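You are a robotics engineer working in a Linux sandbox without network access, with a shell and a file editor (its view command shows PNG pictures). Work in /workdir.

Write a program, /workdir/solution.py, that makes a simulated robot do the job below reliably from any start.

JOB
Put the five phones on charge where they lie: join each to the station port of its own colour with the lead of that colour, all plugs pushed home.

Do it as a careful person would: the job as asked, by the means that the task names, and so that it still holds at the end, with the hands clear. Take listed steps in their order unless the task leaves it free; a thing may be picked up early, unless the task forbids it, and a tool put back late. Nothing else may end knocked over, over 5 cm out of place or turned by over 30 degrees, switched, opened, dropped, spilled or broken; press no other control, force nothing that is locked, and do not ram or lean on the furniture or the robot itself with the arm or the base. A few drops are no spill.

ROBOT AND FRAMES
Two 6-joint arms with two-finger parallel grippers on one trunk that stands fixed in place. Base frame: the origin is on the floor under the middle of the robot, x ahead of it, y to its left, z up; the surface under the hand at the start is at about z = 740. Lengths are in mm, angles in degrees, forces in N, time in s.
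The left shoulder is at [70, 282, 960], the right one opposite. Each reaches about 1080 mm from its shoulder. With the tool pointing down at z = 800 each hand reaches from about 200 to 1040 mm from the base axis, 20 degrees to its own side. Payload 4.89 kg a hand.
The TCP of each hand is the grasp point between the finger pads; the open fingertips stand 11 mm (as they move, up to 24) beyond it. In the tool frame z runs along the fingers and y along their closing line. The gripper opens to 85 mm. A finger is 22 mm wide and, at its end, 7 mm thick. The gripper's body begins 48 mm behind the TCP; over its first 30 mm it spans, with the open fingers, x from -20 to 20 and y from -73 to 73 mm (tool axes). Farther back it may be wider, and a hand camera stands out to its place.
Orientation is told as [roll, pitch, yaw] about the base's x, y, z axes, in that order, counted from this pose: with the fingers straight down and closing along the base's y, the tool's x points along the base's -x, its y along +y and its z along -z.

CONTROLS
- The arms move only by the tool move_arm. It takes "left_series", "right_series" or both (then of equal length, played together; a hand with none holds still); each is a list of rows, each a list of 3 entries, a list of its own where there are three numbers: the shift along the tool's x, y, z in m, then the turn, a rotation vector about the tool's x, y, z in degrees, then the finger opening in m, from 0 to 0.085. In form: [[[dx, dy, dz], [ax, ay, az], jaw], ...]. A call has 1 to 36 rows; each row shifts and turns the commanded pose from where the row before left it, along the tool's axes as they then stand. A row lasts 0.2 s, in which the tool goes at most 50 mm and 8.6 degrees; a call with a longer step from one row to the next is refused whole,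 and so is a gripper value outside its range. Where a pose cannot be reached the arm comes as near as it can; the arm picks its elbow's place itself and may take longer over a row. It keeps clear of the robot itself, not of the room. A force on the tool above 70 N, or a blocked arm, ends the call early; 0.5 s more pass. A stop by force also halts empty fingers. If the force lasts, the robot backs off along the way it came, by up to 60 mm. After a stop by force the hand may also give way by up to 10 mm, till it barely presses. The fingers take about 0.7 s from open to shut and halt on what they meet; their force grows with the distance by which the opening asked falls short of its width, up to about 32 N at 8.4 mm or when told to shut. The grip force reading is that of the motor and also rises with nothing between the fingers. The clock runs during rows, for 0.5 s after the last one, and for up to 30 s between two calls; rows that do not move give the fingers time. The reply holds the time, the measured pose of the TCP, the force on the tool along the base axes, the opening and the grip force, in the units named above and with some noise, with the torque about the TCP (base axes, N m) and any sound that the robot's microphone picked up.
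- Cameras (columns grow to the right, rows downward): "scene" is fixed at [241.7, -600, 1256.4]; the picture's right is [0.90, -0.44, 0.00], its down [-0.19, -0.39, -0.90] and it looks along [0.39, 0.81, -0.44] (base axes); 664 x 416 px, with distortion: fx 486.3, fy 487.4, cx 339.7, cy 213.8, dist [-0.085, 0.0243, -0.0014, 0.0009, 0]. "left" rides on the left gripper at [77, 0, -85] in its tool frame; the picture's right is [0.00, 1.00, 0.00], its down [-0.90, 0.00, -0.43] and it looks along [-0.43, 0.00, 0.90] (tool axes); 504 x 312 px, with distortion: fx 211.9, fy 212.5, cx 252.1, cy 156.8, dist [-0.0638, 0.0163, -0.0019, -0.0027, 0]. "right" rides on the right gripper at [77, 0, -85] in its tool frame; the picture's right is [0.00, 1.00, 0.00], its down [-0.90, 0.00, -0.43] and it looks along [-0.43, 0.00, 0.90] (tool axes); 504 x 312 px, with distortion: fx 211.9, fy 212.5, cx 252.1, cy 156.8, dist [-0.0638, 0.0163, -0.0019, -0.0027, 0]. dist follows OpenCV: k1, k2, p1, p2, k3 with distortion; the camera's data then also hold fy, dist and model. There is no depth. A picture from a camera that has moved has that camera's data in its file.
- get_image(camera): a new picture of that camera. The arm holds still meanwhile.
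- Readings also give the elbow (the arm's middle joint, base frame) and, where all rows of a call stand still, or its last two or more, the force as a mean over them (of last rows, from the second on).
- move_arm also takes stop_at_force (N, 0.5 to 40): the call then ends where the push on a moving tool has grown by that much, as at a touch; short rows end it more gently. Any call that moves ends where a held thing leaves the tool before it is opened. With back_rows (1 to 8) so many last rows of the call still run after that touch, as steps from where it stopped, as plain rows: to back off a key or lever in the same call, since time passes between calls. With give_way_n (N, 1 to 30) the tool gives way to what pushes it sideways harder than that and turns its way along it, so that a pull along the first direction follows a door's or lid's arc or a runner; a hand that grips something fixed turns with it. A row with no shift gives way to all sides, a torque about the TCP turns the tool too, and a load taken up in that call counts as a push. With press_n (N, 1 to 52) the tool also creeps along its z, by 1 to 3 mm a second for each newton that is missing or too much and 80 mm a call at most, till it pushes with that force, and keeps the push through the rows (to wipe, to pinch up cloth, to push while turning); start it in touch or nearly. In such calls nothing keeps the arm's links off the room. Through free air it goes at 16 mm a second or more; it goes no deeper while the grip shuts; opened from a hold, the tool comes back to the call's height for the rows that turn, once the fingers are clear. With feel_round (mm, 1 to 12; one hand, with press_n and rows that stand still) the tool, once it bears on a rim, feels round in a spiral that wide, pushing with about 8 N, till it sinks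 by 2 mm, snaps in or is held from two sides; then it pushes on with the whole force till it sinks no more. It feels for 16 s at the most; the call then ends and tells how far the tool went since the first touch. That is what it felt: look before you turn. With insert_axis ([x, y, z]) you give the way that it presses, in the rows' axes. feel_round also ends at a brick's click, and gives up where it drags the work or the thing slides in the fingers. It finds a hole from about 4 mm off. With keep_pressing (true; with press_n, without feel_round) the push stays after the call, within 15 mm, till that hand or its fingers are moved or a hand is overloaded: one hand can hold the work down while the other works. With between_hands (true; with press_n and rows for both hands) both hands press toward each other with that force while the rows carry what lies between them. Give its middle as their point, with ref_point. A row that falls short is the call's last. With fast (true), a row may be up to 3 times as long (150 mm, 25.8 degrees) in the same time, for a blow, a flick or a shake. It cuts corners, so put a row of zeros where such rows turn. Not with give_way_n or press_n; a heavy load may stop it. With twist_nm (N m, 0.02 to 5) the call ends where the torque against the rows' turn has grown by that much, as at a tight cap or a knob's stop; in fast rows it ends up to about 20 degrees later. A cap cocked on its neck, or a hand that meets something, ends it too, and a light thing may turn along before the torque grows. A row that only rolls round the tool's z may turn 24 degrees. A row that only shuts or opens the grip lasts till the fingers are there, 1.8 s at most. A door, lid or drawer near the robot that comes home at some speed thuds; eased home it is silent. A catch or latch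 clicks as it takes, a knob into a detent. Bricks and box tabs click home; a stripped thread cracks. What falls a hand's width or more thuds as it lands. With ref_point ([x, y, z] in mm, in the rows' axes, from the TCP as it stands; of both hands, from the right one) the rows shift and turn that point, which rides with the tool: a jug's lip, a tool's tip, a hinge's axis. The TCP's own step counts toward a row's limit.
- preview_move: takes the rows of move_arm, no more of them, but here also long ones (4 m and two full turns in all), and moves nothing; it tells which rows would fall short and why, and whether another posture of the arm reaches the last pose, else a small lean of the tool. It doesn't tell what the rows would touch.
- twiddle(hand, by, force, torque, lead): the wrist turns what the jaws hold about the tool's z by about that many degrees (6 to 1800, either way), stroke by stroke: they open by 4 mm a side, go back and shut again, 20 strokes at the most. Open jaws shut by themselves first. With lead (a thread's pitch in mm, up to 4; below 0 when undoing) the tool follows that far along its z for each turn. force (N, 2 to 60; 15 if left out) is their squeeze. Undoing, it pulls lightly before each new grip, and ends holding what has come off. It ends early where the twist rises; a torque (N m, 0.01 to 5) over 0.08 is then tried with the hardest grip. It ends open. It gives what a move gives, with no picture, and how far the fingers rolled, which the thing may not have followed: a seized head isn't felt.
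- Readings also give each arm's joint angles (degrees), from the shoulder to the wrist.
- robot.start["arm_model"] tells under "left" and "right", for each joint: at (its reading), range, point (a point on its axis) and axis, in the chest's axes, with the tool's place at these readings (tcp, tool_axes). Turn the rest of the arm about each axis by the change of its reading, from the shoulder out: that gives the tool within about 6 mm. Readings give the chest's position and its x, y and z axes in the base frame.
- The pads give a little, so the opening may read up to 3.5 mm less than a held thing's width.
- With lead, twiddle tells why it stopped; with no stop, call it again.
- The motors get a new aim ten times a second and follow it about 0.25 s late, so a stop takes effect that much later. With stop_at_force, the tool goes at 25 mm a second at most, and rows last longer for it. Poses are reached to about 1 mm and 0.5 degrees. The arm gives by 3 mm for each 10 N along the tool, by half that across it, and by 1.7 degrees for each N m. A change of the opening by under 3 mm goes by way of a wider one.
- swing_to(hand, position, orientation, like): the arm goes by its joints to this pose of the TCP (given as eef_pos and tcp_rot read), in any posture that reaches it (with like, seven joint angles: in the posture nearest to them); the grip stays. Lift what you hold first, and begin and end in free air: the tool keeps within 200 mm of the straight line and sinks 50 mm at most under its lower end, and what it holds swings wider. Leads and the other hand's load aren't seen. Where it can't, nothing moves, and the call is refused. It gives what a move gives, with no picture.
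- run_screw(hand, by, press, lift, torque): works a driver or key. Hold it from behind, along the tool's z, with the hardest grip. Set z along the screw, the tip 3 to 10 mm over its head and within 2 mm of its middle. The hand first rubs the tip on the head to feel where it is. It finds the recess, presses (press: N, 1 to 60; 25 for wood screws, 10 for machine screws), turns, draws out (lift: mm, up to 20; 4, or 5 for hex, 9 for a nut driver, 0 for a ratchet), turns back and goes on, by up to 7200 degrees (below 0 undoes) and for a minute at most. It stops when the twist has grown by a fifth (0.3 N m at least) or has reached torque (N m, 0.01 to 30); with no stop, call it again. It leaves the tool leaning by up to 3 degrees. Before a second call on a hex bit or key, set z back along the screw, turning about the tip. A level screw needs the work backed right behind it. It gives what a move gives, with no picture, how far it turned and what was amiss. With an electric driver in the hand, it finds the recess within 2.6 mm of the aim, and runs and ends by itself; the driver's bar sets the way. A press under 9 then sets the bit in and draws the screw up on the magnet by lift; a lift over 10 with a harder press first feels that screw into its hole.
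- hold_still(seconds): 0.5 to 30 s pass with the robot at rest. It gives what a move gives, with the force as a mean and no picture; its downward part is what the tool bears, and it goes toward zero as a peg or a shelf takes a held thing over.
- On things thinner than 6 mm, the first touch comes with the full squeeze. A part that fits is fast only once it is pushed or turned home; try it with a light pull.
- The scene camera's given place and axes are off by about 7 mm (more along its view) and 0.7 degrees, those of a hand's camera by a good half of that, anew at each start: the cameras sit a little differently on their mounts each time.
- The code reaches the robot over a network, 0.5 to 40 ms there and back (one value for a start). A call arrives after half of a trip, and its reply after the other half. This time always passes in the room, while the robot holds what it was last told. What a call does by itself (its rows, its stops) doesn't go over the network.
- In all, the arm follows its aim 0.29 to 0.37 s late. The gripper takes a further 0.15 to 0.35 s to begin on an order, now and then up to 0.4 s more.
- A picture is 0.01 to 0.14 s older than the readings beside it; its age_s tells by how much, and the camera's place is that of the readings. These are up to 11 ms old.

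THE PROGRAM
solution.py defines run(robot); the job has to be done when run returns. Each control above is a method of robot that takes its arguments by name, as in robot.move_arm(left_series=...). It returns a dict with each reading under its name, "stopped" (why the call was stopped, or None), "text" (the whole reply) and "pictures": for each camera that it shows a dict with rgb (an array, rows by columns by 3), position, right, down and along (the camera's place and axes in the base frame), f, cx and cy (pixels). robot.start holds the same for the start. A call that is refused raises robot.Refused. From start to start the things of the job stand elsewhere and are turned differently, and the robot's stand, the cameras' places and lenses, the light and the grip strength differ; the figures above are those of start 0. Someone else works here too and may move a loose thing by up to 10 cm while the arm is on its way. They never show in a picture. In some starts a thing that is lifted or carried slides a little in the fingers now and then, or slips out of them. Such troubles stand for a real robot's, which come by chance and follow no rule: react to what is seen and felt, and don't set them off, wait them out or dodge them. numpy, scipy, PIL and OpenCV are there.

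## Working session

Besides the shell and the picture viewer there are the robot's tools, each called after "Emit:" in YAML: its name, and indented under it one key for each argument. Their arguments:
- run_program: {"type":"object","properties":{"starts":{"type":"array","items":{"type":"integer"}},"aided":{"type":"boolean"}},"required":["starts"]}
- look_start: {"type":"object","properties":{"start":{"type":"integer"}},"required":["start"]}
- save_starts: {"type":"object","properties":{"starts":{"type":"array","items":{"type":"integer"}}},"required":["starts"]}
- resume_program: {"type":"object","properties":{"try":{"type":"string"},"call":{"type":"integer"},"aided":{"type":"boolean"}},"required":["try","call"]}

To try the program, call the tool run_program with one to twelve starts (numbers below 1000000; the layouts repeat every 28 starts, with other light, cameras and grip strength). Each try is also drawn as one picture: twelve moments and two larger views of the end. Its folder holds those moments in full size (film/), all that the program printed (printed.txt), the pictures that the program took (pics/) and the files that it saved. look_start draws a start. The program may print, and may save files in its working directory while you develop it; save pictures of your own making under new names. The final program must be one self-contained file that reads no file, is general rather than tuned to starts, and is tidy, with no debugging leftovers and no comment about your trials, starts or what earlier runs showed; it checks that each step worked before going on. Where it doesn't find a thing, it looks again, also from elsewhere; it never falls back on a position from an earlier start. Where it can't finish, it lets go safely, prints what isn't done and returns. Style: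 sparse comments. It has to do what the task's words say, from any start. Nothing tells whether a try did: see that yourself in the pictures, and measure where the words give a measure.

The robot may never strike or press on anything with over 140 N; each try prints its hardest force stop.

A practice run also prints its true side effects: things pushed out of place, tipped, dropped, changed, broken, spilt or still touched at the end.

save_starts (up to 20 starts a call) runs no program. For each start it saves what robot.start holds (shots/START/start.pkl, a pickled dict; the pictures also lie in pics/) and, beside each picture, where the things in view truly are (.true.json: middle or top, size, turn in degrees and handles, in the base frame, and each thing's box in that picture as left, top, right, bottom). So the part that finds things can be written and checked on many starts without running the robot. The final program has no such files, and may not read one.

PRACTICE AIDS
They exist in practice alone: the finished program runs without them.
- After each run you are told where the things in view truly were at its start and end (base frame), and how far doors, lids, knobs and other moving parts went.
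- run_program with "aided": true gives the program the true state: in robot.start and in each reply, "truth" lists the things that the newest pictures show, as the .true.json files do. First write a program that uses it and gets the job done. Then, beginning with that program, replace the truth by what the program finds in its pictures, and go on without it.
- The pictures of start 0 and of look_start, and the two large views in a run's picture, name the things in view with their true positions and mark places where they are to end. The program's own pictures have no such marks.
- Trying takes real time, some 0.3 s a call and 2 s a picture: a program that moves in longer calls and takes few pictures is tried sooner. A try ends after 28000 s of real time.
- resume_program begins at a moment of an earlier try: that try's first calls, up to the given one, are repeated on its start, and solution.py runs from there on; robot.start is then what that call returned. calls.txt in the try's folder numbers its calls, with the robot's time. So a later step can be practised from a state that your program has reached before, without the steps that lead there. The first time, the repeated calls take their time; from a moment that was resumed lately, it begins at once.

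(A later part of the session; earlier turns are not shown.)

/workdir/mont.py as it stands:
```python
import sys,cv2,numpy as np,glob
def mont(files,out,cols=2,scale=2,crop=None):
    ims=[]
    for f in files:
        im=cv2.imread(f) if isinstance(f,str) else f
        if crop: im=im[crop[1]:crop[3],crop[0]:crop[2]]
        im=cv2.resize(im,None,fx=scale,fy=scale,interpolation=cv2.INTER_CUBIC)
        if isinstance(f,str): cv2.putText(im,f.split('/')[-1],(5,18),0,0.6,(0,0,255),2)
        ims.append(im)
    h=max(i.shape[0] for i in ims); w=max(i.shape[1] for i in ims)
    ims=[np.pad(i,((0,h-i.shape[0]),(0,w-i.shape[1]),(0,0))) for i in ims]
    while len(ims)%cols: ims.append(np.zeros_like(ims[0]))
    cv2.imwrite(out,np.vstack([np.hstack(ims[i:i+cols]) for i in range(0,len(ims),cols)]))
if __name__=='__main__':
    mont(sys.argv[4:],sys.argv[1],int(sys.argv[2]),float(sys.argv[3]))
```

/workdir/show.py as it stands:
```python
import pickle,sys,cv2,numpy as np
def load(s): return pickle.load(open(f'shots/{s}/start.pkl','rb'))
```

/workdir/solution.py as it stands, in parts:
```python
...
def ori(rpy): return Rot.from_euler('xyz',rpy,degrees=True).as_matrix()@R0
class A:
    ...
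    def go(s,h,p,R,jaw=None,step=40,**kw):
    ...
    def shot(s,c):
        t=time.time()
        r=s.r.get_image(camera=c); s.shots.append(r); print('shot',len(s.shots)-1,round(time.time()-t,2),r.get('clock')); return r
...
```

View /workdir/v/a.png

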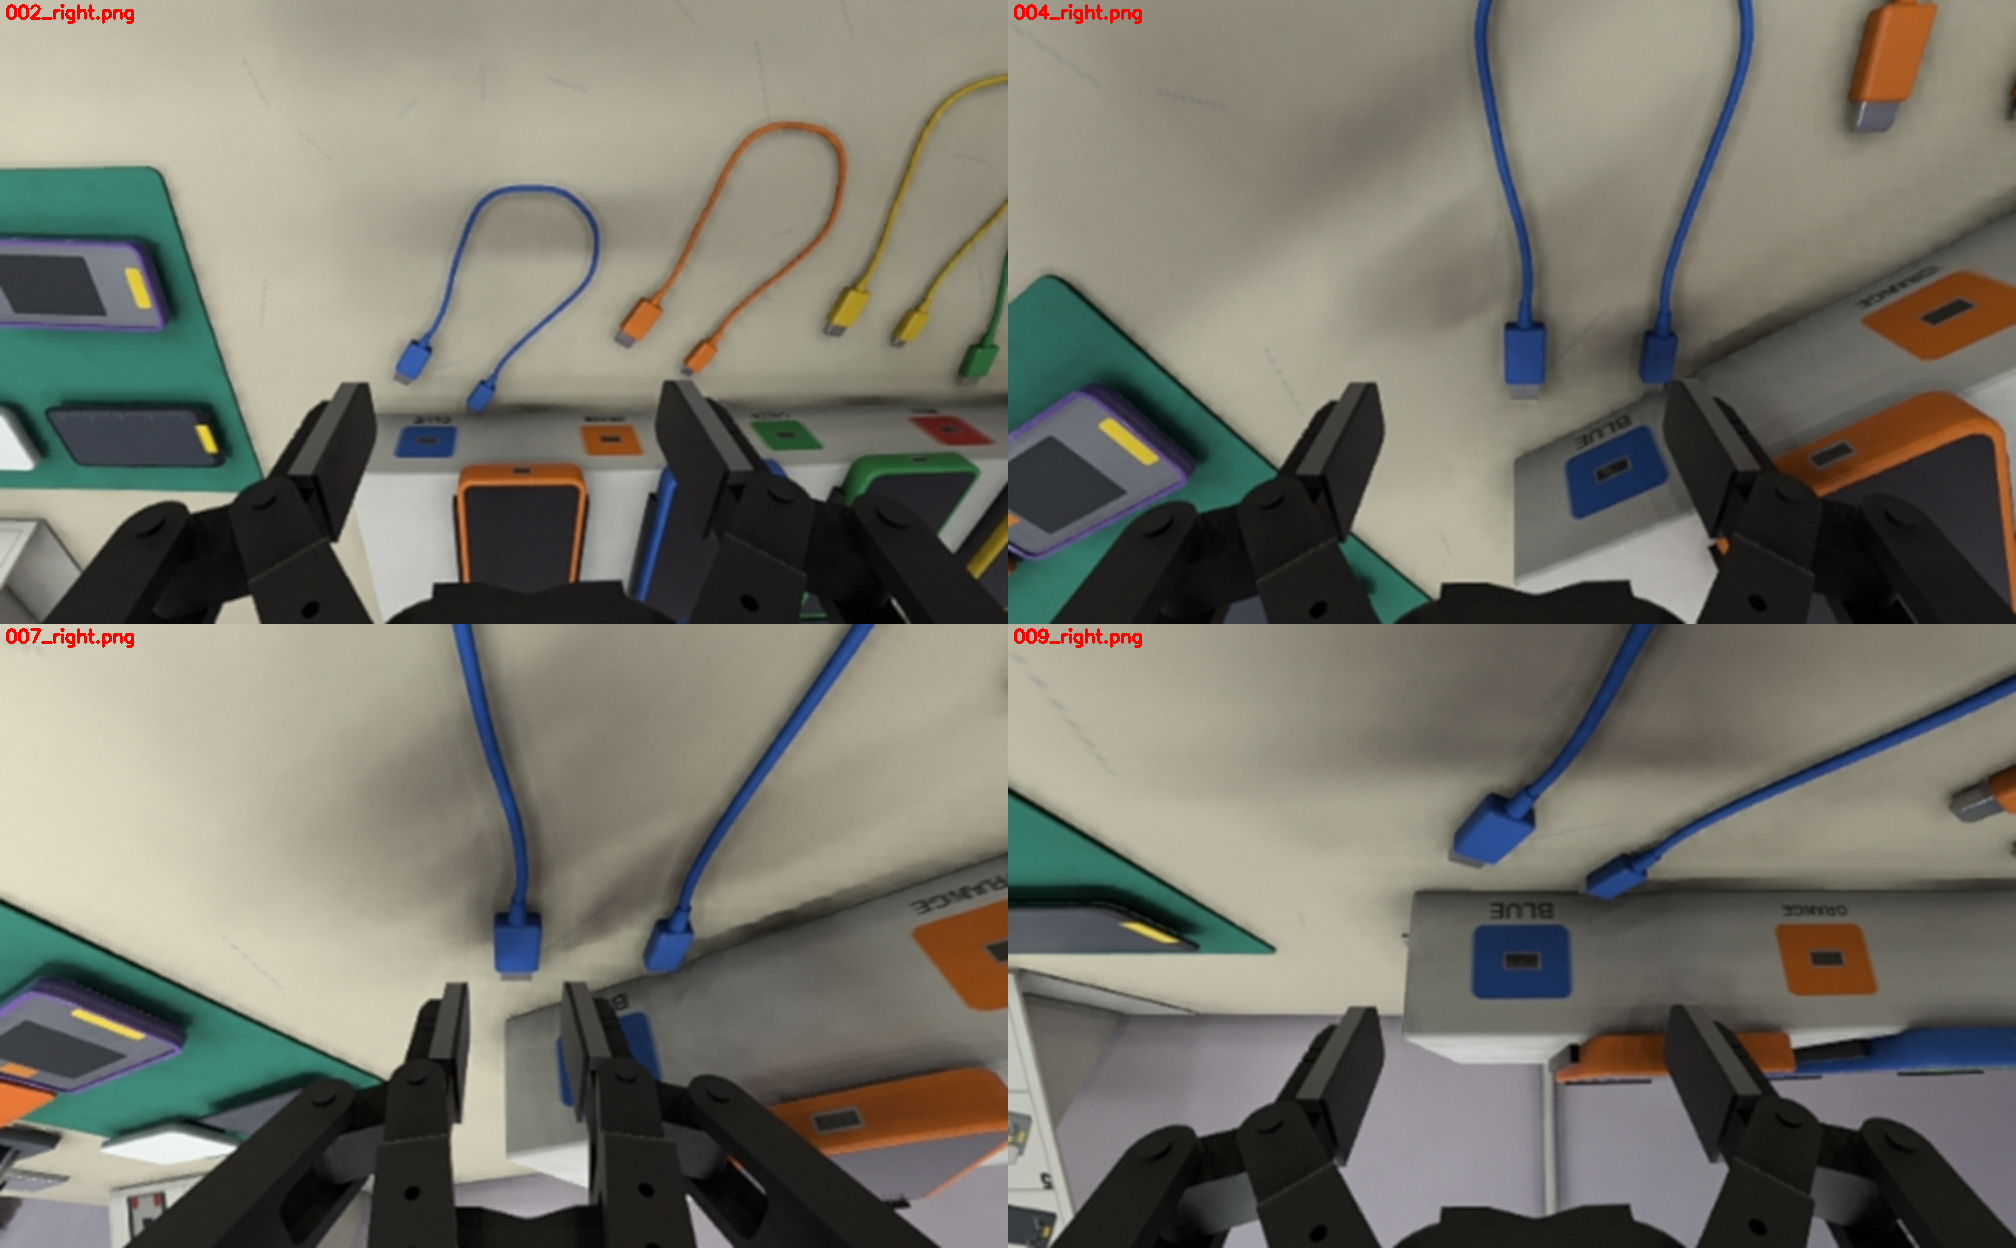

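View /workdir/v/b.png

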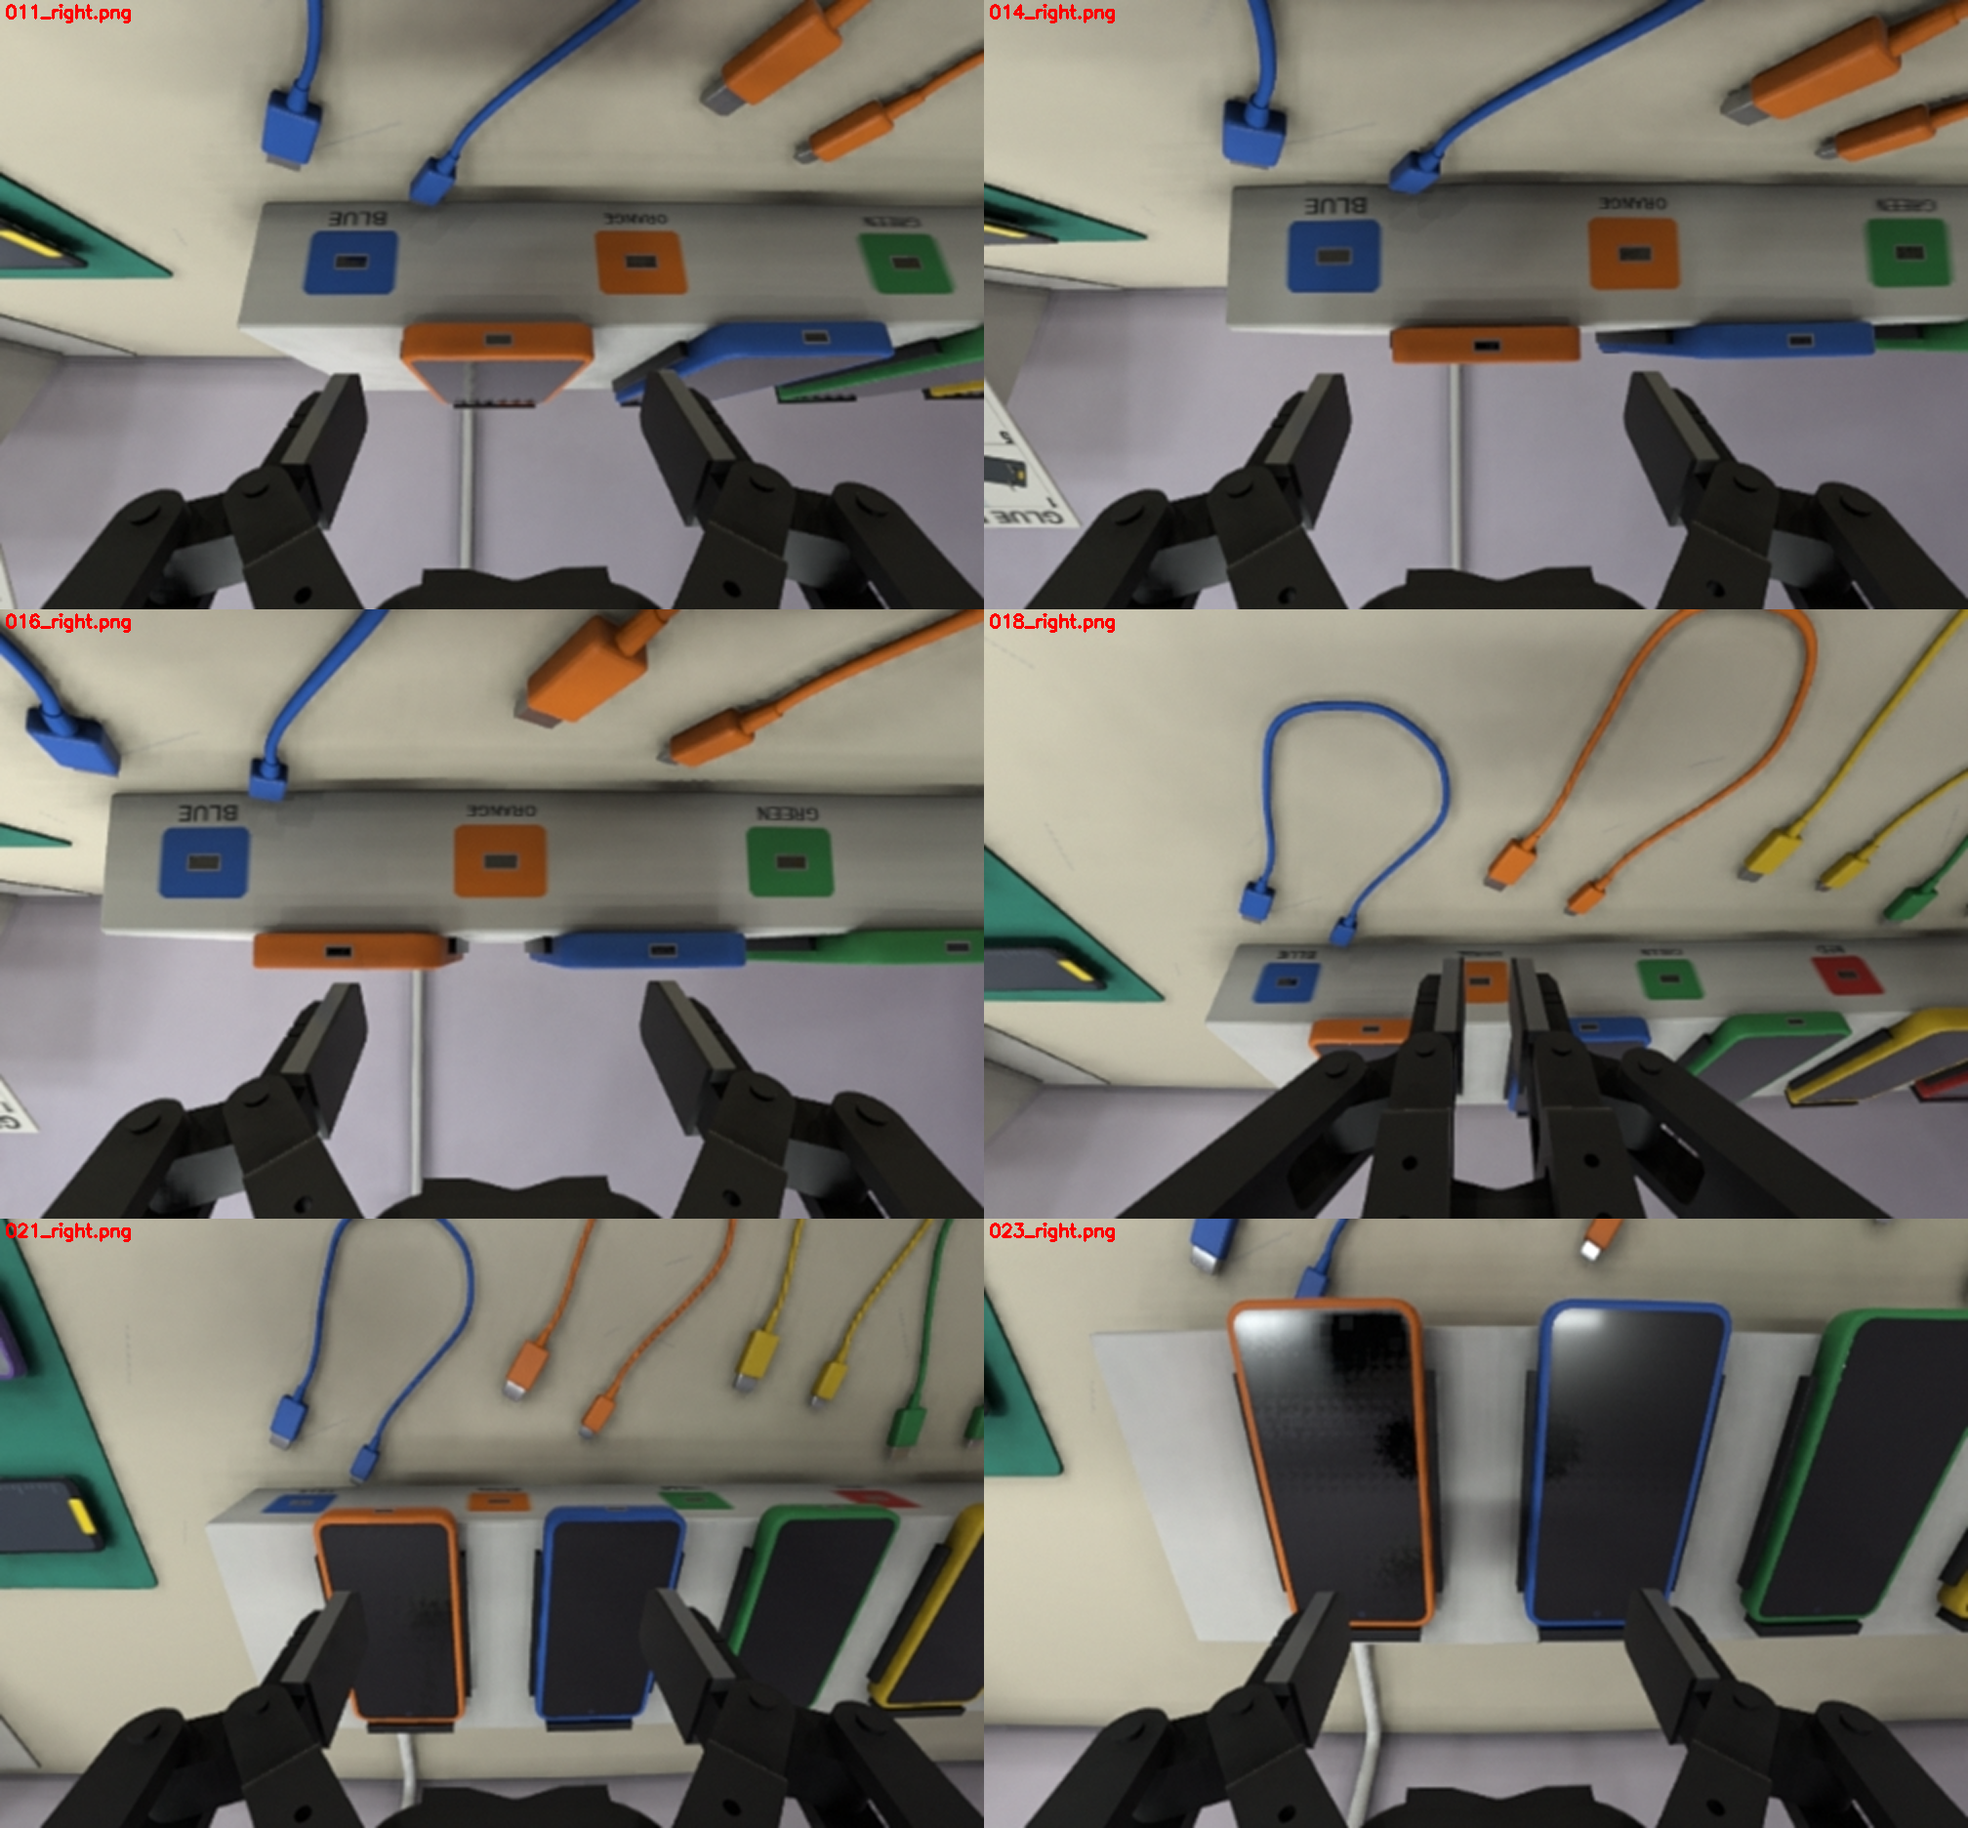

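```bash
cd /workdir; cat > geo0.py <<'E'
import numpy as np, cv2, pickle
from scipy.spatial.transform import Rotation as Rot
from scipy.optimize import least_squares
from mont import mont
class V:
    def __init__(s,p,c=np.zeros(6)):
        s.rgb=p['rgb']; s.p=p
        A=np.array([p['right'],p['down'],p['along']],float).T
        u,_,vt=np.linalg.svd(A); s.A0=u@vt; s.o0=np.array(p['position'],float); s.set(c)
    def set(s,c):
        s.o=s.o0+s.A0@c[:3]; s.A=s.A0@Rot.from_rotvec(np.radians(c[3:6])).as_matrix()
    def proj(s,P):
        q=(np.asarray(P,float)-s.o)@s.A; x=q[...,0]/q[...,2]; y=q[...,1]/q[...,2]
        k1,k2,p1,p2,k3=s.p['dist']; r=x*x+y*y; k=1+k1*r+k2*r*r
        return np.stack([(x*k+2*p1*x*y+p2*(r+2*x*x))*s.p['f']+s.p['cx'],(y*k+p1*(r+2*y*y)+2*p2*x*y)*s.p['fy']+s.p['cy']],-1)
    def rect(s,o,a,b,na,nb):
        P=np.array(o)+np.arange(na)[None,:,None]*np.array(a)+np.arange(nb)[:,None,None]*np.array(b)
        uv=s.proj(P).astype(np.float32)
        return cv2.remap(s.rgb,uv[...,0],uv[...,1],cv2.INTER_CUBIC)
if __name__=='__main__':
    S=pickle.load(open('runs/004_start1/shots.pkl','rb'))
    print([t for t in S[5]['truth']])
    vs=[V(list(s['pictures'].values())[0]) for s in S]
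    ims=[vs[i].rect([818,-50,825],[0,-.2,0],[0,0,-.2],1000,450)[...,::-1] for i in (3,4,5,6)]
    mont(ims,'v/a.png',2,1)
    ims=[vs[1].rect([830,-150,746],[0,-.15,0],[-.15,0,0],700,700)[...,::-1],vs[10].rect([810,10,746],[0,-.15,0],[-.15,0,0],700,700)[...,::-1],vs[9].rect([810,10,746],[0,-.15,0],[-.15,0,0],700,700)[...,::-1]]
    mont(ims,'v/b.png',3,0.8)
E
python3 geo0.py
```

```text
[{'name': 'red charging lead', 'centre': [672.0, 344.0, 742.0], 'corners': [[744.0, 371.0, 744.0], [625.0, 370.0, 742.0], [621.0, 325.0, 742.0], [741.0, 317.0, 744.0]], 'top_z': 744.0}, {'name': 'small red plug', 'centre': [762.0, 371.0, 744.0], 'size': [13.0, 9.0, 38.0], 'yaw': -90.0, 'tilt': 90, 'foot_top_z': [740.0, 749.0]}, {'name': 'wide red plug', 'centre': [762.0, 317.0, 744.0], 'size': [16.0, 9.0, 44.0], 'yaw': -90.0, 'tilt': 90, 'foot_top_z': [740.0, 749.0]}, {'name': 'green charging lead', 'centre': [687.0, 217.0, 742.0], 'corners': [[758.0, 196.0, 744.0], [757.0, 250.0, 744.0], [646.0, 242.0, 742.0], [639.0, 187.0, 742.0]], 'top_z': 744.0}, {'name': 'small green plug', 'centre': [775.0, 252.0, 744.0], 'size': [13.0, 9.0, 38.0], 'yaw': -84.0, 'tilt': 90, 'foot_top_z': [740.0, 749.0]}, {'name': 'wide green plug', 'centre': [779.0, 198.0, 744.0], 'size': [16.0, 9.0, 44.0], 'yaw': -84.0, 'tilt': 90, 'foot_top_z': [740.0, 749.0]}, {'name': 'yellow charging lead', 'centre': [654.0, 126.0, 742.0], 'corners': [[731.0, 136.0, 744.0], [620.0, 161.0, 742.0], [604.0, 107.0, 742.0], [715.0, 84.0, 744.0]], 'top_z': 744.0}, {'name': 'small yellow plug', 'centre': [748.0, 132.0, 744.0], 'size': [13.0, 9.0, 38.0], 'yaw': -103.0, 'tilt': 90, 'foot_top_z': [740.0, 749.0]}, {'name': 'wide yellow plug', 'centre': [735.0, 79.0, 744.0], 'size': [16.0, 9.0, 44.0], 'yaw': -103.0, 'tilt': 90, 'foot_top_z':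 [740.0, 749.0]}, {'name': 'orange charging lead', 'centre': [679.0, 6.0, 742.0], 'corners': [[755.0, -7.0, 744.0], [652.0, 48.0, 742.0], [625.0, 1.0, 742.0], [725.0, -52.0, 744.0]], 'top_z': 744.0}, {'name': 'small orange plug', 'centre': [770.0, -16.0, 744.0], 'size': [13.0, 9.0, 38.0], 'yaw': -120.0, 'tilt': 90, 'foot_top_z': [740.0, 749.0]}, {'name': 'wide orange plug', 'centre': [743.0, -62.0, 744.0], 'size': [16.0, 9.0, 44.0], 'yaw': -120.0, 'tilt': 90, 'foot_top_z': [740.0, 749.0]}, {'name': 'blue charging lead', 'centre': [711.0, -143.0, 742.0], 'corners': [[786.0, -159.0, 744.0], [689.0, -96.0, 742.0], [661.0, -149.0, 742.0], [755.0, -203.0, 744.0]], 'top_z': 744.0}, {'name': 'small blue plug', 'centre': [802.0, -168.0, 744.0], 'size': [13.0, 9.0, 38.0], 'yaw': -122.0, 'tilt': 90, 'foot_top_z': [740.0, 749.0]}, {'name': 'wide blue plug', 'centre': [772.0, -214.0, 744.0], 'size': [16.0, 9.0, 44.0], 'yaw': -122.0, 'tilt': 90, 'foot_top_z': [740.0, 749.0]}, {'name': 'orange cased phone', 'centre': [887.0, -142.0, 809.0], 'size': [76.0, 155.0, 14.0], 'yaw': -90.0, 'tilt': 0, 'foot_top_z': [802.0, 816.0]}]
```

View /workdir/v/a.png

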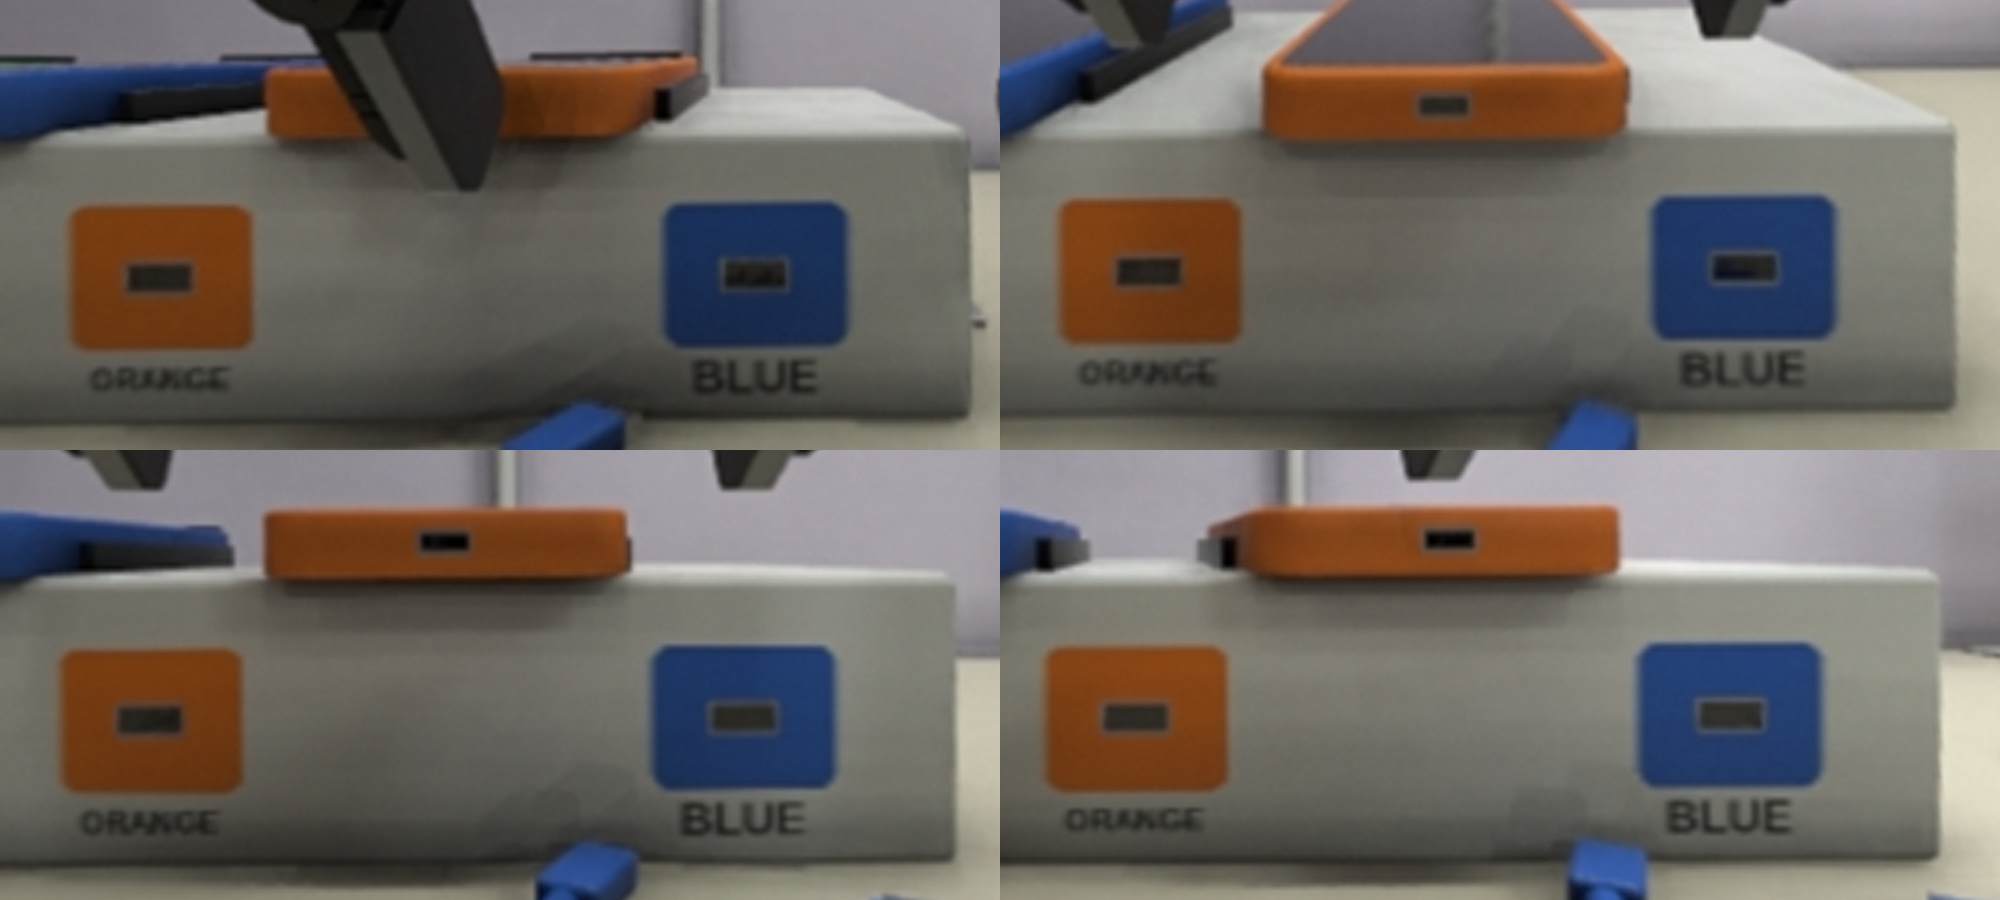

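```bash
cd /workdir; python3 - <<'E'
s=open('solution.py').read()
s=s[:s.index('def run')]
open('base0.py','w').write(s)
s+='''
def raw(a,h,rows,**kw):
    a.last=a.r.move_arm(**{h+'_series':rows},**kw); l=a.last
    print('raw',rows[0],len(rows),'->',l[h+'_eef_pos'],l[h+'_tcp_rot'],l[h+'_force'],l.get(h+'_mean force'),l[h+'_width'],l['stopped'],l['clock'])
def run(robot):
    a=A(robot); h='right'
    a.go(h,[700,-280,800],ori([0,0,0]),jaw=30)
    Z=[0,0,0]
    for i in range(3): raw(a,h,[[Z,Z,.03]]*2)
    for d in [.3,.3,.3,.3,-.3,-.3,-.3,1,-1,3,-3,10,-10]: raw(a,h,[[[0,d/1000,0],Z,.03]])
    for d in [.3,.3,-.3,-.3,1,-1,3,-3]: raw(a,h,[[[0,0,d/1000],Z,.03]])
    for d in [.3,.3,-.3,-.3,1,-1,3,-3]: raw(a,h,[[[d/1000,0,0],Z,.03]])
    for d in [.3,-.3,1,-1]: raw(a,h,[[Z,[0,0,d],.03]])
    for jaw in (30,13,0,50):
        a.go(h,[700,-280,772],ori([0,0,0]),jaw=jaw)
        raw(a,h,[[[0,0,.001],Z,jaw/1000]]*20,stop_at_force=3)
        print(a.last['text'] if jaw==30 else '')
        raw(a,h,[[Z,Z,jaw/1000]]*3)
    a.go(h,[700,-280,780],ori([0,-15,0]),jaw=13)
    raw(a,h,[[[-.000259,0,.000966],Z,.013]]*25,stop_at_force=3)
    raw(a,h,[[Z,Z,.013]]*3)
    a.go(h,[700,-280,800],ori([0,0,0]),jaw=13)
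    a.go('left',[700,-30,830],ori([-60,0,-90]) if 0 else ori([0,0,-90])@Rot.from_euler('y',-50,degrees=True).as_matrix())
    a.shot('left')
    a.go(h,[700,-280,800],ori([0,0,90]),jaw=13); a.shot('left')
    a.go(h,[700,-280,800],ori([0,0,90]),jaw=30); a.shot('left')
    pickle.dump(a.shots,open('shots.pkl','wb'))
'''
open('solution.py','w').write(s)
E
```

```text
(no output)
```

Emit:
run_program:
  starts: [1]

```text
start 1: the program ran to its end; ended at 76 s after 59 calls; force stops 0; side effects: none; picture: runs/005_start1/film.png
truly, at the start (base frame, mm): red charging lead middle [672.0, 344.0, 742.0]; small red plug middle [762.0, 371.0, 744.0], turned -90.0 degrees; wide red plug middle [762.0, 317.0, 744.0], turned -90.0 degrees; green charging lead middle [687.0, 217.0, 742.0]; small green plug middle [775.0, 252.0, 744.0], turned -84.0 degrees; wide green plug middle [779.0, 198.0, 744.0], turned -84.0 degrees; yellow charging lead middle [654.0, 126.0, 742.0]; small yellow plug middle [748.0, 132.0, 744.0], turned -103.0 degrees; wide yellow plug middle [735.0, 79.0, 744.0], turned -103.0 degrees; orange charging lead middle [679.0, 6.0, 742.0]; small orange plug middle [770.0, -16.0, 744.0], turned -120.0 degrees; wide orange plug middle [743.0, -62.0, 744.0], turned -120.0 degrees; blue charging lead middle [711.0, -143.0, 742.0]; small blue plug middle [802.0, -168.0, 744.0], turned -122.0 degrees; wide blue plug middle [772.0, -214.0, 744.0], turned -122.0 degrees; orange cased phone middle [887.0, -142.0, 809.0], turned -90.0 degrees
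truly, at the end (base frame, mm): red charging lead middle [672.0, 344.0, 742.0]; small red plug middle [762.0, 371.0, 744.0], turned -90.0 degrees; green charging lead middle [687.0, 217.0, 742.0]; yellow charging lead middle [654.0, 126.0, 742.0]; small yellow plug middle [748.0, 132.0, 744.0], turned -103.0 degrees; wide yellow plug middle [735.0, 79.0, 744.0], turned -103.0 degrees; orange charging lead middle [679.0, 6.0, 742.0]; small orange plug middle [770.0, -16.0, 744.0], turned -120.0 degrees; wide orange plug middle [743.0, -62.0, 744.0], turned -120.0 degrees; blue charging lead middle [711.0, -143.0, 742.0]; small blue plug middle [802.0, -168.0, 744.0], turned -122.0 degrees; wide blue plug middle [772.0, -214.0, 744.0], turned -122.0 degrees; purple phone body middle [713.0, -429.0, 754.0], turned -92.0 degrees; blue cased phone middle [887.0, -18.0, 809.0], turned -90.0 degrees; compact display middle [837.0, -429.0, 752.0], turned -89.0 degrees; orange cased phone middle [887.0, -142.0, 809.0], turned -90.0 degrees
e 43.3 [] 1.29
raw [[0, 0, 0.001], [0, 0, 0], 0.013] 20 -> [700.5, -279.5, 764.2] [0.4, 0.1, 0.0] [0.0, 0.5, -0.2] None 13.2 stopped in row 10 (right hand): the force on the tool changed by as much as was asked; the commanded pose now lies on the row's line, as far along as the tool got 45.8

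raw [[0, 0, 0], [0, 0, 0], 0.013] 3 -> [700.5, -279.5, 764.3] [0.4, 0.1, 0.0] [0.0, 0.2, 0.5] [0.12, -0.1, 0.14] 13.2 None 47.2
go right [ 700. -280.  772.] -> [699.6, -279.9, 771.9] [-0.2, -0.2, 0.0] [-0.1, 0.7, 0.9] 0.0 None 48.5 [] 1.32
raw [[0, 0, 0.001], [0, 0, 0], 0.0] 20 -> [700.2, -280.1, 763.8] [-0.2, -0.2, 0.0] [0.2, -0.7, 1.4] None 0.0 stopped in row 10 (right hand): the force on the tool changed by as much as was asked; the commanded pose now lies on the row's line, as far along as the tool got 51.1

raw [[0, 0, 0], [0, 0, 0], 0.0] 3 -> [700.1, -280.1, 763.8] [-0.2, -0.2, 0.0] [-0.4, 0.4, -0.5] [0.05, -0.15, 0.37] 0.0 None 52.5
go right [ 700. -280.  772.] -> [700.3, -279.6, 771.8] [-0.1, 0.0, 0.0] [-0.8, 0.0, 0.0] 49.6 None 53.8 [] 1.18
raw [[0, 0, 0.001], [0, 0, 0], 0.05] 20 -> [699.9, -281.0, 761.0] [0.0, 0.0, 0.0] [0.1, 0.5, 0.5] None 49.6 stopped in row 13 (right hand): the force on the tool changed by as much as was asked; the commanded pose now lies on the row's line, as far along as the tool got 56.9

raw [[0, 0, 0], [0, 0, 0], 0.05] 3 -> [699.9, -281.0, 761.0] [-0.1, 0.0, 0.0] [0.1, 0.7, -0.3] [0.02, -0.1, 0.19] 49.6 None 58.2
go right [ 700. -280.  780.] -> [700.5, -279.5, 779.2] [0.1, -14.9, 0.0] [0.4, 0.1, -0.2] 12.8 None 59.8 [] 1.59
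raw [[-0.000259, 0, 0.000966], [0, 0, 0], 0.013] 25 -> [709.0, -279.3, 766.3] [0.0, -14.9, 0.0] [-0.4, 0.6, 1.2] None 12.8 stopped in row 19 (right hand): the force on the tool changed by as much as was asked; the commanded pose now lies on the row's line, as far along as the tool got 64.1
raw [[0, 0, 0], [0, 0, 0], 0.013] 3 -> [708.9, -279.3, 766.3] [0.1, -14.9, 0.0] [-0.3, -0.4, -0.1] [-0.27, 0.19, 0.47] 12.8 None 65.4
go right [ 700. -280.  800.] -> [700.6, -279.6, 799.6] [-0.1, 0.0, 0.0] [-0.6, -0.2, -0.3] 12.8 None 66.9 [] 1.2
go left [700. -30. 830.] -> [700.8, -30.1, 830.7] [-0.1, -50.0, -89.8] [-0.4, -0.4, 0.5] 85.4 None 70.7 [] 2.45
shot 0 1.63 None
go right [ 700. -280.  800.] -> [698.9, -280.9, 799.5] [0.0, -0.1, 89.9] [-0.5, 0.4, -0.6] 12.8 None 74.2 [] 2.87
shot 1 1.14 None
go right [ 700. -280.  800.] -> [700.8, -279.1, 799.6] [0.0, -0.1, 89.9] [0.4, 0.7, -0.1] 29.9 None 75.6 [] 1.3
shot 2 1.13 None
```

```bash
cd /workdir; head -42 runs/005_start1/printed.txt | cut -c1-200; ls runs/005_start1/pics; F=($(ls runs/005_start1/pics/*left.png)); python3 -c "
from mont import *
import sys
mont(sys.argv[1:],'v/a.png',3,3,(170,60,340,260))" ${F[@]:1:3}
```

```text
go right [ 700. -280.  800.] -> [698.8, -279.8, 800.4] [0.0, 0.2, 0.0] [0.5, -0.8, -0.2] 30.2 None 2.6 [] 1.9
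raw [[0, 0, 0], [0, 0, 0], 0.03] 2 -> [698.9, -279.7, 800.5] [0.0, 0.2, 0.0] [0.2, 0.4, 0.1] [0.11, 0.08, -0.06] 30.2 None 3.7
raw [[0, 0, 0], [0, 0, 0], 0.03] 2 -> [698.8, -279.7, 800.5] [0.0, 0.2, 0.0] [0.2, 0.0, 0.4] [-0.04, -0.16, -0.15] 30.2 None 4.8
raw [[0, 0, 0], [0, 0, 0], 0.03] 2 -> [698.9, -279.7, 800.5] [0.0, 0.2, 0.0] [0.6, 1.0, -0.1] [0.25, 0.12, -0.02] 30.2 None 6.0
raw [[0, 0.0003, 0], [0, 0, 0], 0.03] 1 -> [700.1, -279.3, 800.5] [0.0, 0.2, 0.0] [-0.1, -0.7, 0.2] None 30.2 None 6.9
raw [[0, 0.0003, 0], [0, 0, 0], 0.03] 1 -> [700.0, -279.4, 800.7] [0.0, 0.2, 0.0] [-0.6, 0.5, 0.4] None 30.2 None 7.8
raw [[0, 0.0003, 0], [0, 0, 0], 0.03] 1 -> [700.0, -279.4, 800.7] [0.0, 0.2, 0.0] [0.4, 0.2, 0.0] None 30.2 None 8.8
raw [[0, 0.0003, 0], [0, 0, 0], 0.03] 1 -> [700.5, -278.5, 799.5] [0.0, 0.2, 0.0] [-0.4, 1.1, 0.1] None 30.2 None 9.7
raw [[0, -0.0003, 0], [0, 0, 0], 0.03] 1 -> [700.5, -278.6, 799.5] [0.0, 0.2, 0.0] [0.8, 0.1, 0.4] None 30.2 None 10.6
raw [[0, -0.0003, 0], [0, 0, 0], 0.03] 1 -> [699.8, -279.4, 800.3] [0.0, 0.2, 0.0] [-0.1, -1.8, -0.2] None 30.2 None 11.5
raw [[0, -0.0003, 0], [0, 0, 0], 0.03] 1 -> [699.9, -279.4, 800.4] [0.0, 0.2, 0.0] [0.3, -0.1, 0.2] None 30.2 None 12.5
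raw [[0, 0.001, 0], [0, 0, 0], 0.03] 1 -> [700.4, -278.5, 800.7] [0.0, 0.2, 0.0] [-0.2, -0.4, -0.9] None 30.2 None 13.4
raw [[0, -0.001, 0], [0, 0, 0], 0.03] 1 -> [699.8, -279.2, 800.6] [0.0, 0.2, 0.0] [-0.3, 0.9, 0.1] None 30.2 None 14.3
raw [[0, 0.003, 0], [0, 0, 0], 0.03] 1 -> [700.1, -276.5, 800.9] [0.0, 0.2, 0.0] [0.9, 0.2, 0.4] None 30.2 None 15.2
raw [[0, -0.003, 0], [0, 0, 0], 0.03] 1 -> [699.8, -279.5, 800.7] [0.0, 0.2, 0.0] [0.2, 0.3, 0.8] None 30.2 None 16.2
raw [[0, 0.01, 0], [0, 0, 0], 0.03] 1 -> [700.3, -270.0, 799.6] [-0.1, 0.2, 0.0] [0.0, 0.6, -0.3] None 30.2 None 17.1
raw [[0, -0.01, 0], [0, 0, 0], 0.03] 1 -> [699.9, -279.4, 799.7] [0.0, 0.2, 0.0] [0.3, 0.0, -0.6] None 30.2 None 18.0
raw [[0, 0, 0.0003], [0, 0, 0], 0.03] 1 -> [699.9, -279.6, 799.7] [0.0, 0.2, 0.0] [0.1, 0.4, -0.6] None 30.2 None 19.0
raw [[0, 0, 0.0003], [0, 0, 0], 0.03] 1 -> [699.9, -279.6, 799.7] [0.0, 0.2, 0.0] [-0.3, 0.0, 0.1] None 30.2 None 19.9
raw [[0, 0, -0.0003], [0, 0, 0], 0.03] 1 -> [699.9, -279.6, 799.7] [0.0, 0.2, 0.0] [0.3, 0.2, 0.3] None 30.2 None 20.8
raw [[0, 0, -0.0003], [0, 0, 0], 0.03] 1 -> [699.8, -279.6, 799.7] [0.0, 0.2, 0.0] [0.5, 0.4, -0.1] None 30.2 None 21.8
raw [[0, 0, 0.001], [0, 0, 0], 0.03] 1 -> [699.1, -280.5, 798.5] [0.0, 0.2, 0.0] [-0.3, 0.0, 0.4] None 30.2 None 22.7
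raw [[0, 0, -0.001], [0, 0, 0], 0.03] 1 -> [700.0, -279.6, 799.5] [0.0, 0.2, 0.0] [0.3, 0.5, 1.1] None 30.2 None 23.6
raw [[0, 0, 0.003], [0, 0, 0], 0.03] 1 -> [700.0, -279.6, 796.7] [0.0, 0.2, 0.0] [0.0, -0.2, 0.5] None 30.2 None 24.5
raw [[0, 0, -0.003], [0, 0, 0], 0.03] 1 -> [699.8, -279.5, 799.6] [0.0, 0.2, 0.0] [0.0, 0.0, 0.2] None 30.2 None 25.5
raw [[0.0003, 0, 0], [0, 0, 0], 0.03] 1 -> [699.9, -279.5, 799.6] [0.0, 0.2, 0.0] [0.1, 0.2, -0.1] None 30.2 None 26.4
raw [[0.0003, 0, 0], [0, 0, 0], 0.03] 1 -> [699.9, -279.5, 799.6] [0.0, 0.2, 0.0] [-0.4, 0.1, -0.4] None 30.2 None 27.3
raw [[-0.0003, 0, 0], [0, 0, 0], 0.03] 1 -> [699.9, -279.6, 799.6] [0.0, 0.2, 0.0] [-0.9, 0.8, -0.3] None 30.2 None 28.2
raw [[-0.0003, 0, 0], [0, 0, 0], 0.03] 1 -> [699.9, -279.5, 799.6] [0.0, 0.2, 0.0] [-1.2, -0.3, -0.5] None 30.2 None 29.2
raw [[0.001, 0, 0], [0, 0, 0], 0.03] 1 -> [699.0, -279.4, 800.6] [0.0, 0.2, 0.0] [1.0, 0.3, 0.0] None 30.2 None 30.1
raw [[-0.001, 0, 0], [0, 0, 0], 0.03] 1 -> [700.6, -279.9, 800.7] [0.0, 0.2, 0.0] [0.6, 0.5, -0.4] None 30.2 None 31.0
raw [[0.003, 0, 0], [0, 0, 0], 0.03] 1 -> [698.2, -280.0, 800.7] [0.0, 0.2, 0.0] [0.2, -0.5, 0.5] None 30.2 None 32.0
raw [[-0.003, 0, 0], [0, 0, 0], 0.03] 1 -> [700.7, -279.6, 800.7] [0.0, 0.2, 0.0] [0.4, 0.7, -0.5] None 30.2 None 32.9
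raw [[0, 0, 0], [0, 0, 0.3], 0.03] 1 -> [700.7, -279.6, 800.7] [0.0, 0.2, 0.0] [-0.3, -0.5, -0.2] None 30.2 None 33.8
raw [[0, 0, 0], [0, 0, -0.3], 0.03] 1 -> [700.8, -278.8, 800.6] [0.0, 0.2, 0.0] [0.1, 0.5, 0.5] None 30.2 None 34.7
raw [[0, 0, 0], [0, 0, 1], 0.03] 1 -> [699.8, -279.1, 800.8] [0.0, 0.2, -1.0] [0.4, 0.3, -0.2] None 30.2 None 35.7
raw [[0, 0, 0], [0, 0, -1], 0.03] 1 -> [699.8, -278.9, 800.7] [0.0, 0.2, 0.0] [0.4, -0.5, -0.1] None 30.2 None 36.6
go right [ 700. -280.  772.] -> [700.4, -281.6, 772.2] [-0.2, -0.2, 0.0] [0.2, 0.6, 1.1] 30.2 None 37.9 [] 1.23
raw [[0, 0, 0.001], [0, 0, 0], 0.03] 20 -> [700.0, -280.6, 763.6] [-0.2, -0.2, 0.0] [0.0, 0.5, 0.9] None 30.2 stopped in row 11 (right hand): the force on the tool changed by as much as was asked; the
clock: 40.6
left_eef_pos: [513.8, 333.2, 1065.4]
left_tcp_rot: [0.0, 0.0, 0.0]
000_left.json
000_left.png
000_right.json
000_right.png
000_scene.json
000_scene.png
067_left.json
067_left.png
069_left.json
069_left.png
071_left.json
071_left.png
```

View /workdir/v/a.png

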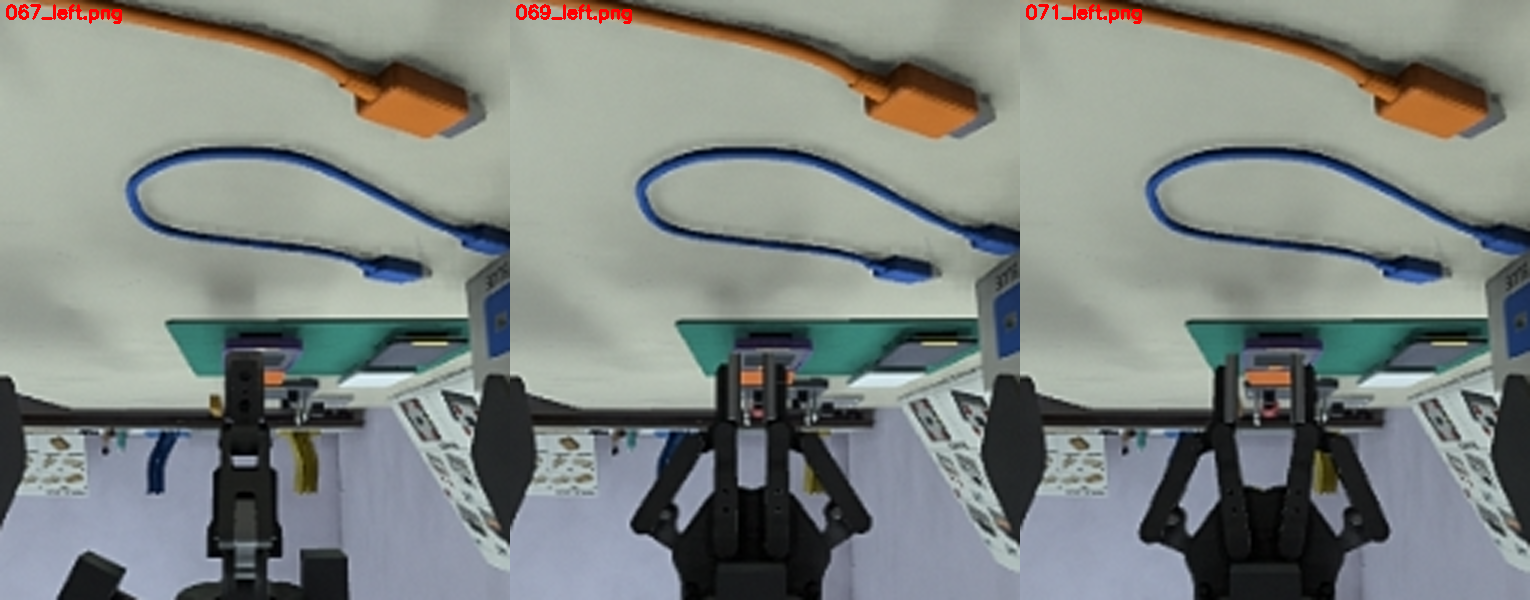

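```bash
cd /workdir; cat > colstat.py <<'E'
import json,glob,collections
from show import *
from geo0 import V
D=collections.defaultdict(list); tabs=[]
intr=set()
for s in range(28):
    st=load(s)
    for cam in ('left','right'):
        p=st['pictures'][cam]; v=V(p); im=p['rgb'].astype(float)
        intr.add((p['f'],p['fy'],p['cx'],p['cy'],tuple(p['dist'])))
        tab=np.median(im[:110,100:400].reshape(-1,3),0); tabs.append(tab)
        w=im/tab
        for t in json.load(open(f'shots/{s}/pics/000_{cam}.true.json'))['things']:
            if 'wide' in t['name']:
                u=v.proj(t['centre']).round().astype(int)
                if not(8<u[0]<496 and 8<u[1]<304): continue
                pa=w[u[1]-6:u[1]+7,u[0]-6:u[0]+7].reshape(-1,3)
                sat=(pa.max(1)-pa.min(1))
                c=np.median(pa[np.argsort(-sat)[:12]],0)
                h=cv2.cvtColor(c[None,None].astype(np.float32),cv2.COLOR_RGB2HSV)[0,0]
                D[t['name']].append(((h[0]+60)%360-60,h[1],h[2]))
for k,v in D.items(): print(k,len(v),np.percentile(v,[0,5,50,95,100],axis=0).T.round(2).tolist())
tabs=np.array(tabs); print(tabs.min(0),tabs.max(0),(tabs/tabs[:,1:2]).min(0),(tabs/tabs[:,1:2]).max(0)); print(intr)
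from mont import mont
mont([load(s)['pictures'][c]['rgb'][...,::-1] for s,c in ((11,'right'),(27,'left'),(13,'left'),(21,'left'),(26,'right'),(10,'left'))],'v/a.png',3,1.3)
E
python3 colstat.py
```

```text
wide red plug 54 [[-5.33, -3.64, -1.4, -0.31, 0.64], [0.53, 0.55, 0.65, 0.69, 0.7], [0.66, 0.72, 0.87, 1.05, 1.18]]
wide green plug 56 [[23.59, 139.13, 141.2, 145.01, 254.18], [0.13, 0.47, 0.54, 0.58, 0.59], [0.32, 0.58, 0.74, 0.95, 0.98]]
wide yellow plug 56 [[47.98, 49.09, 50.4, 225.11, 242.78], [0.09, 0.12, 0.71, 0.76, 0.78], [0.28, 0.42, 1.06, 1.33, 1.36]]
wide orange plug 55 [[23.8, 24.16, 25.69, 27.26, 30.97], [0.6, 0.66, 0.73, 0.78, 0.78], [1.05, 1.08, 1.22, 1.46, 1.5]]
wide blue plug 49 [[219.98, 221.51, 222.49, 223.24, 223.74], [0.66, 0.67, 0.7, 0.73, 0.73], [0.92, 1.01, 1.2, 1.48, 1.65]]
[128. 116. 100.] [228. 219. 193.] [0.89714286 1.         0.82857143] [1.13772455 1.         0.99428571]
{(211.9, 212.5, 252.1, 156.8, (np.float64(-0.0638), np.float64(0.0163), np.float64(-0.0019), np.float64(-0.0027), np.float64(0.0)))}
```

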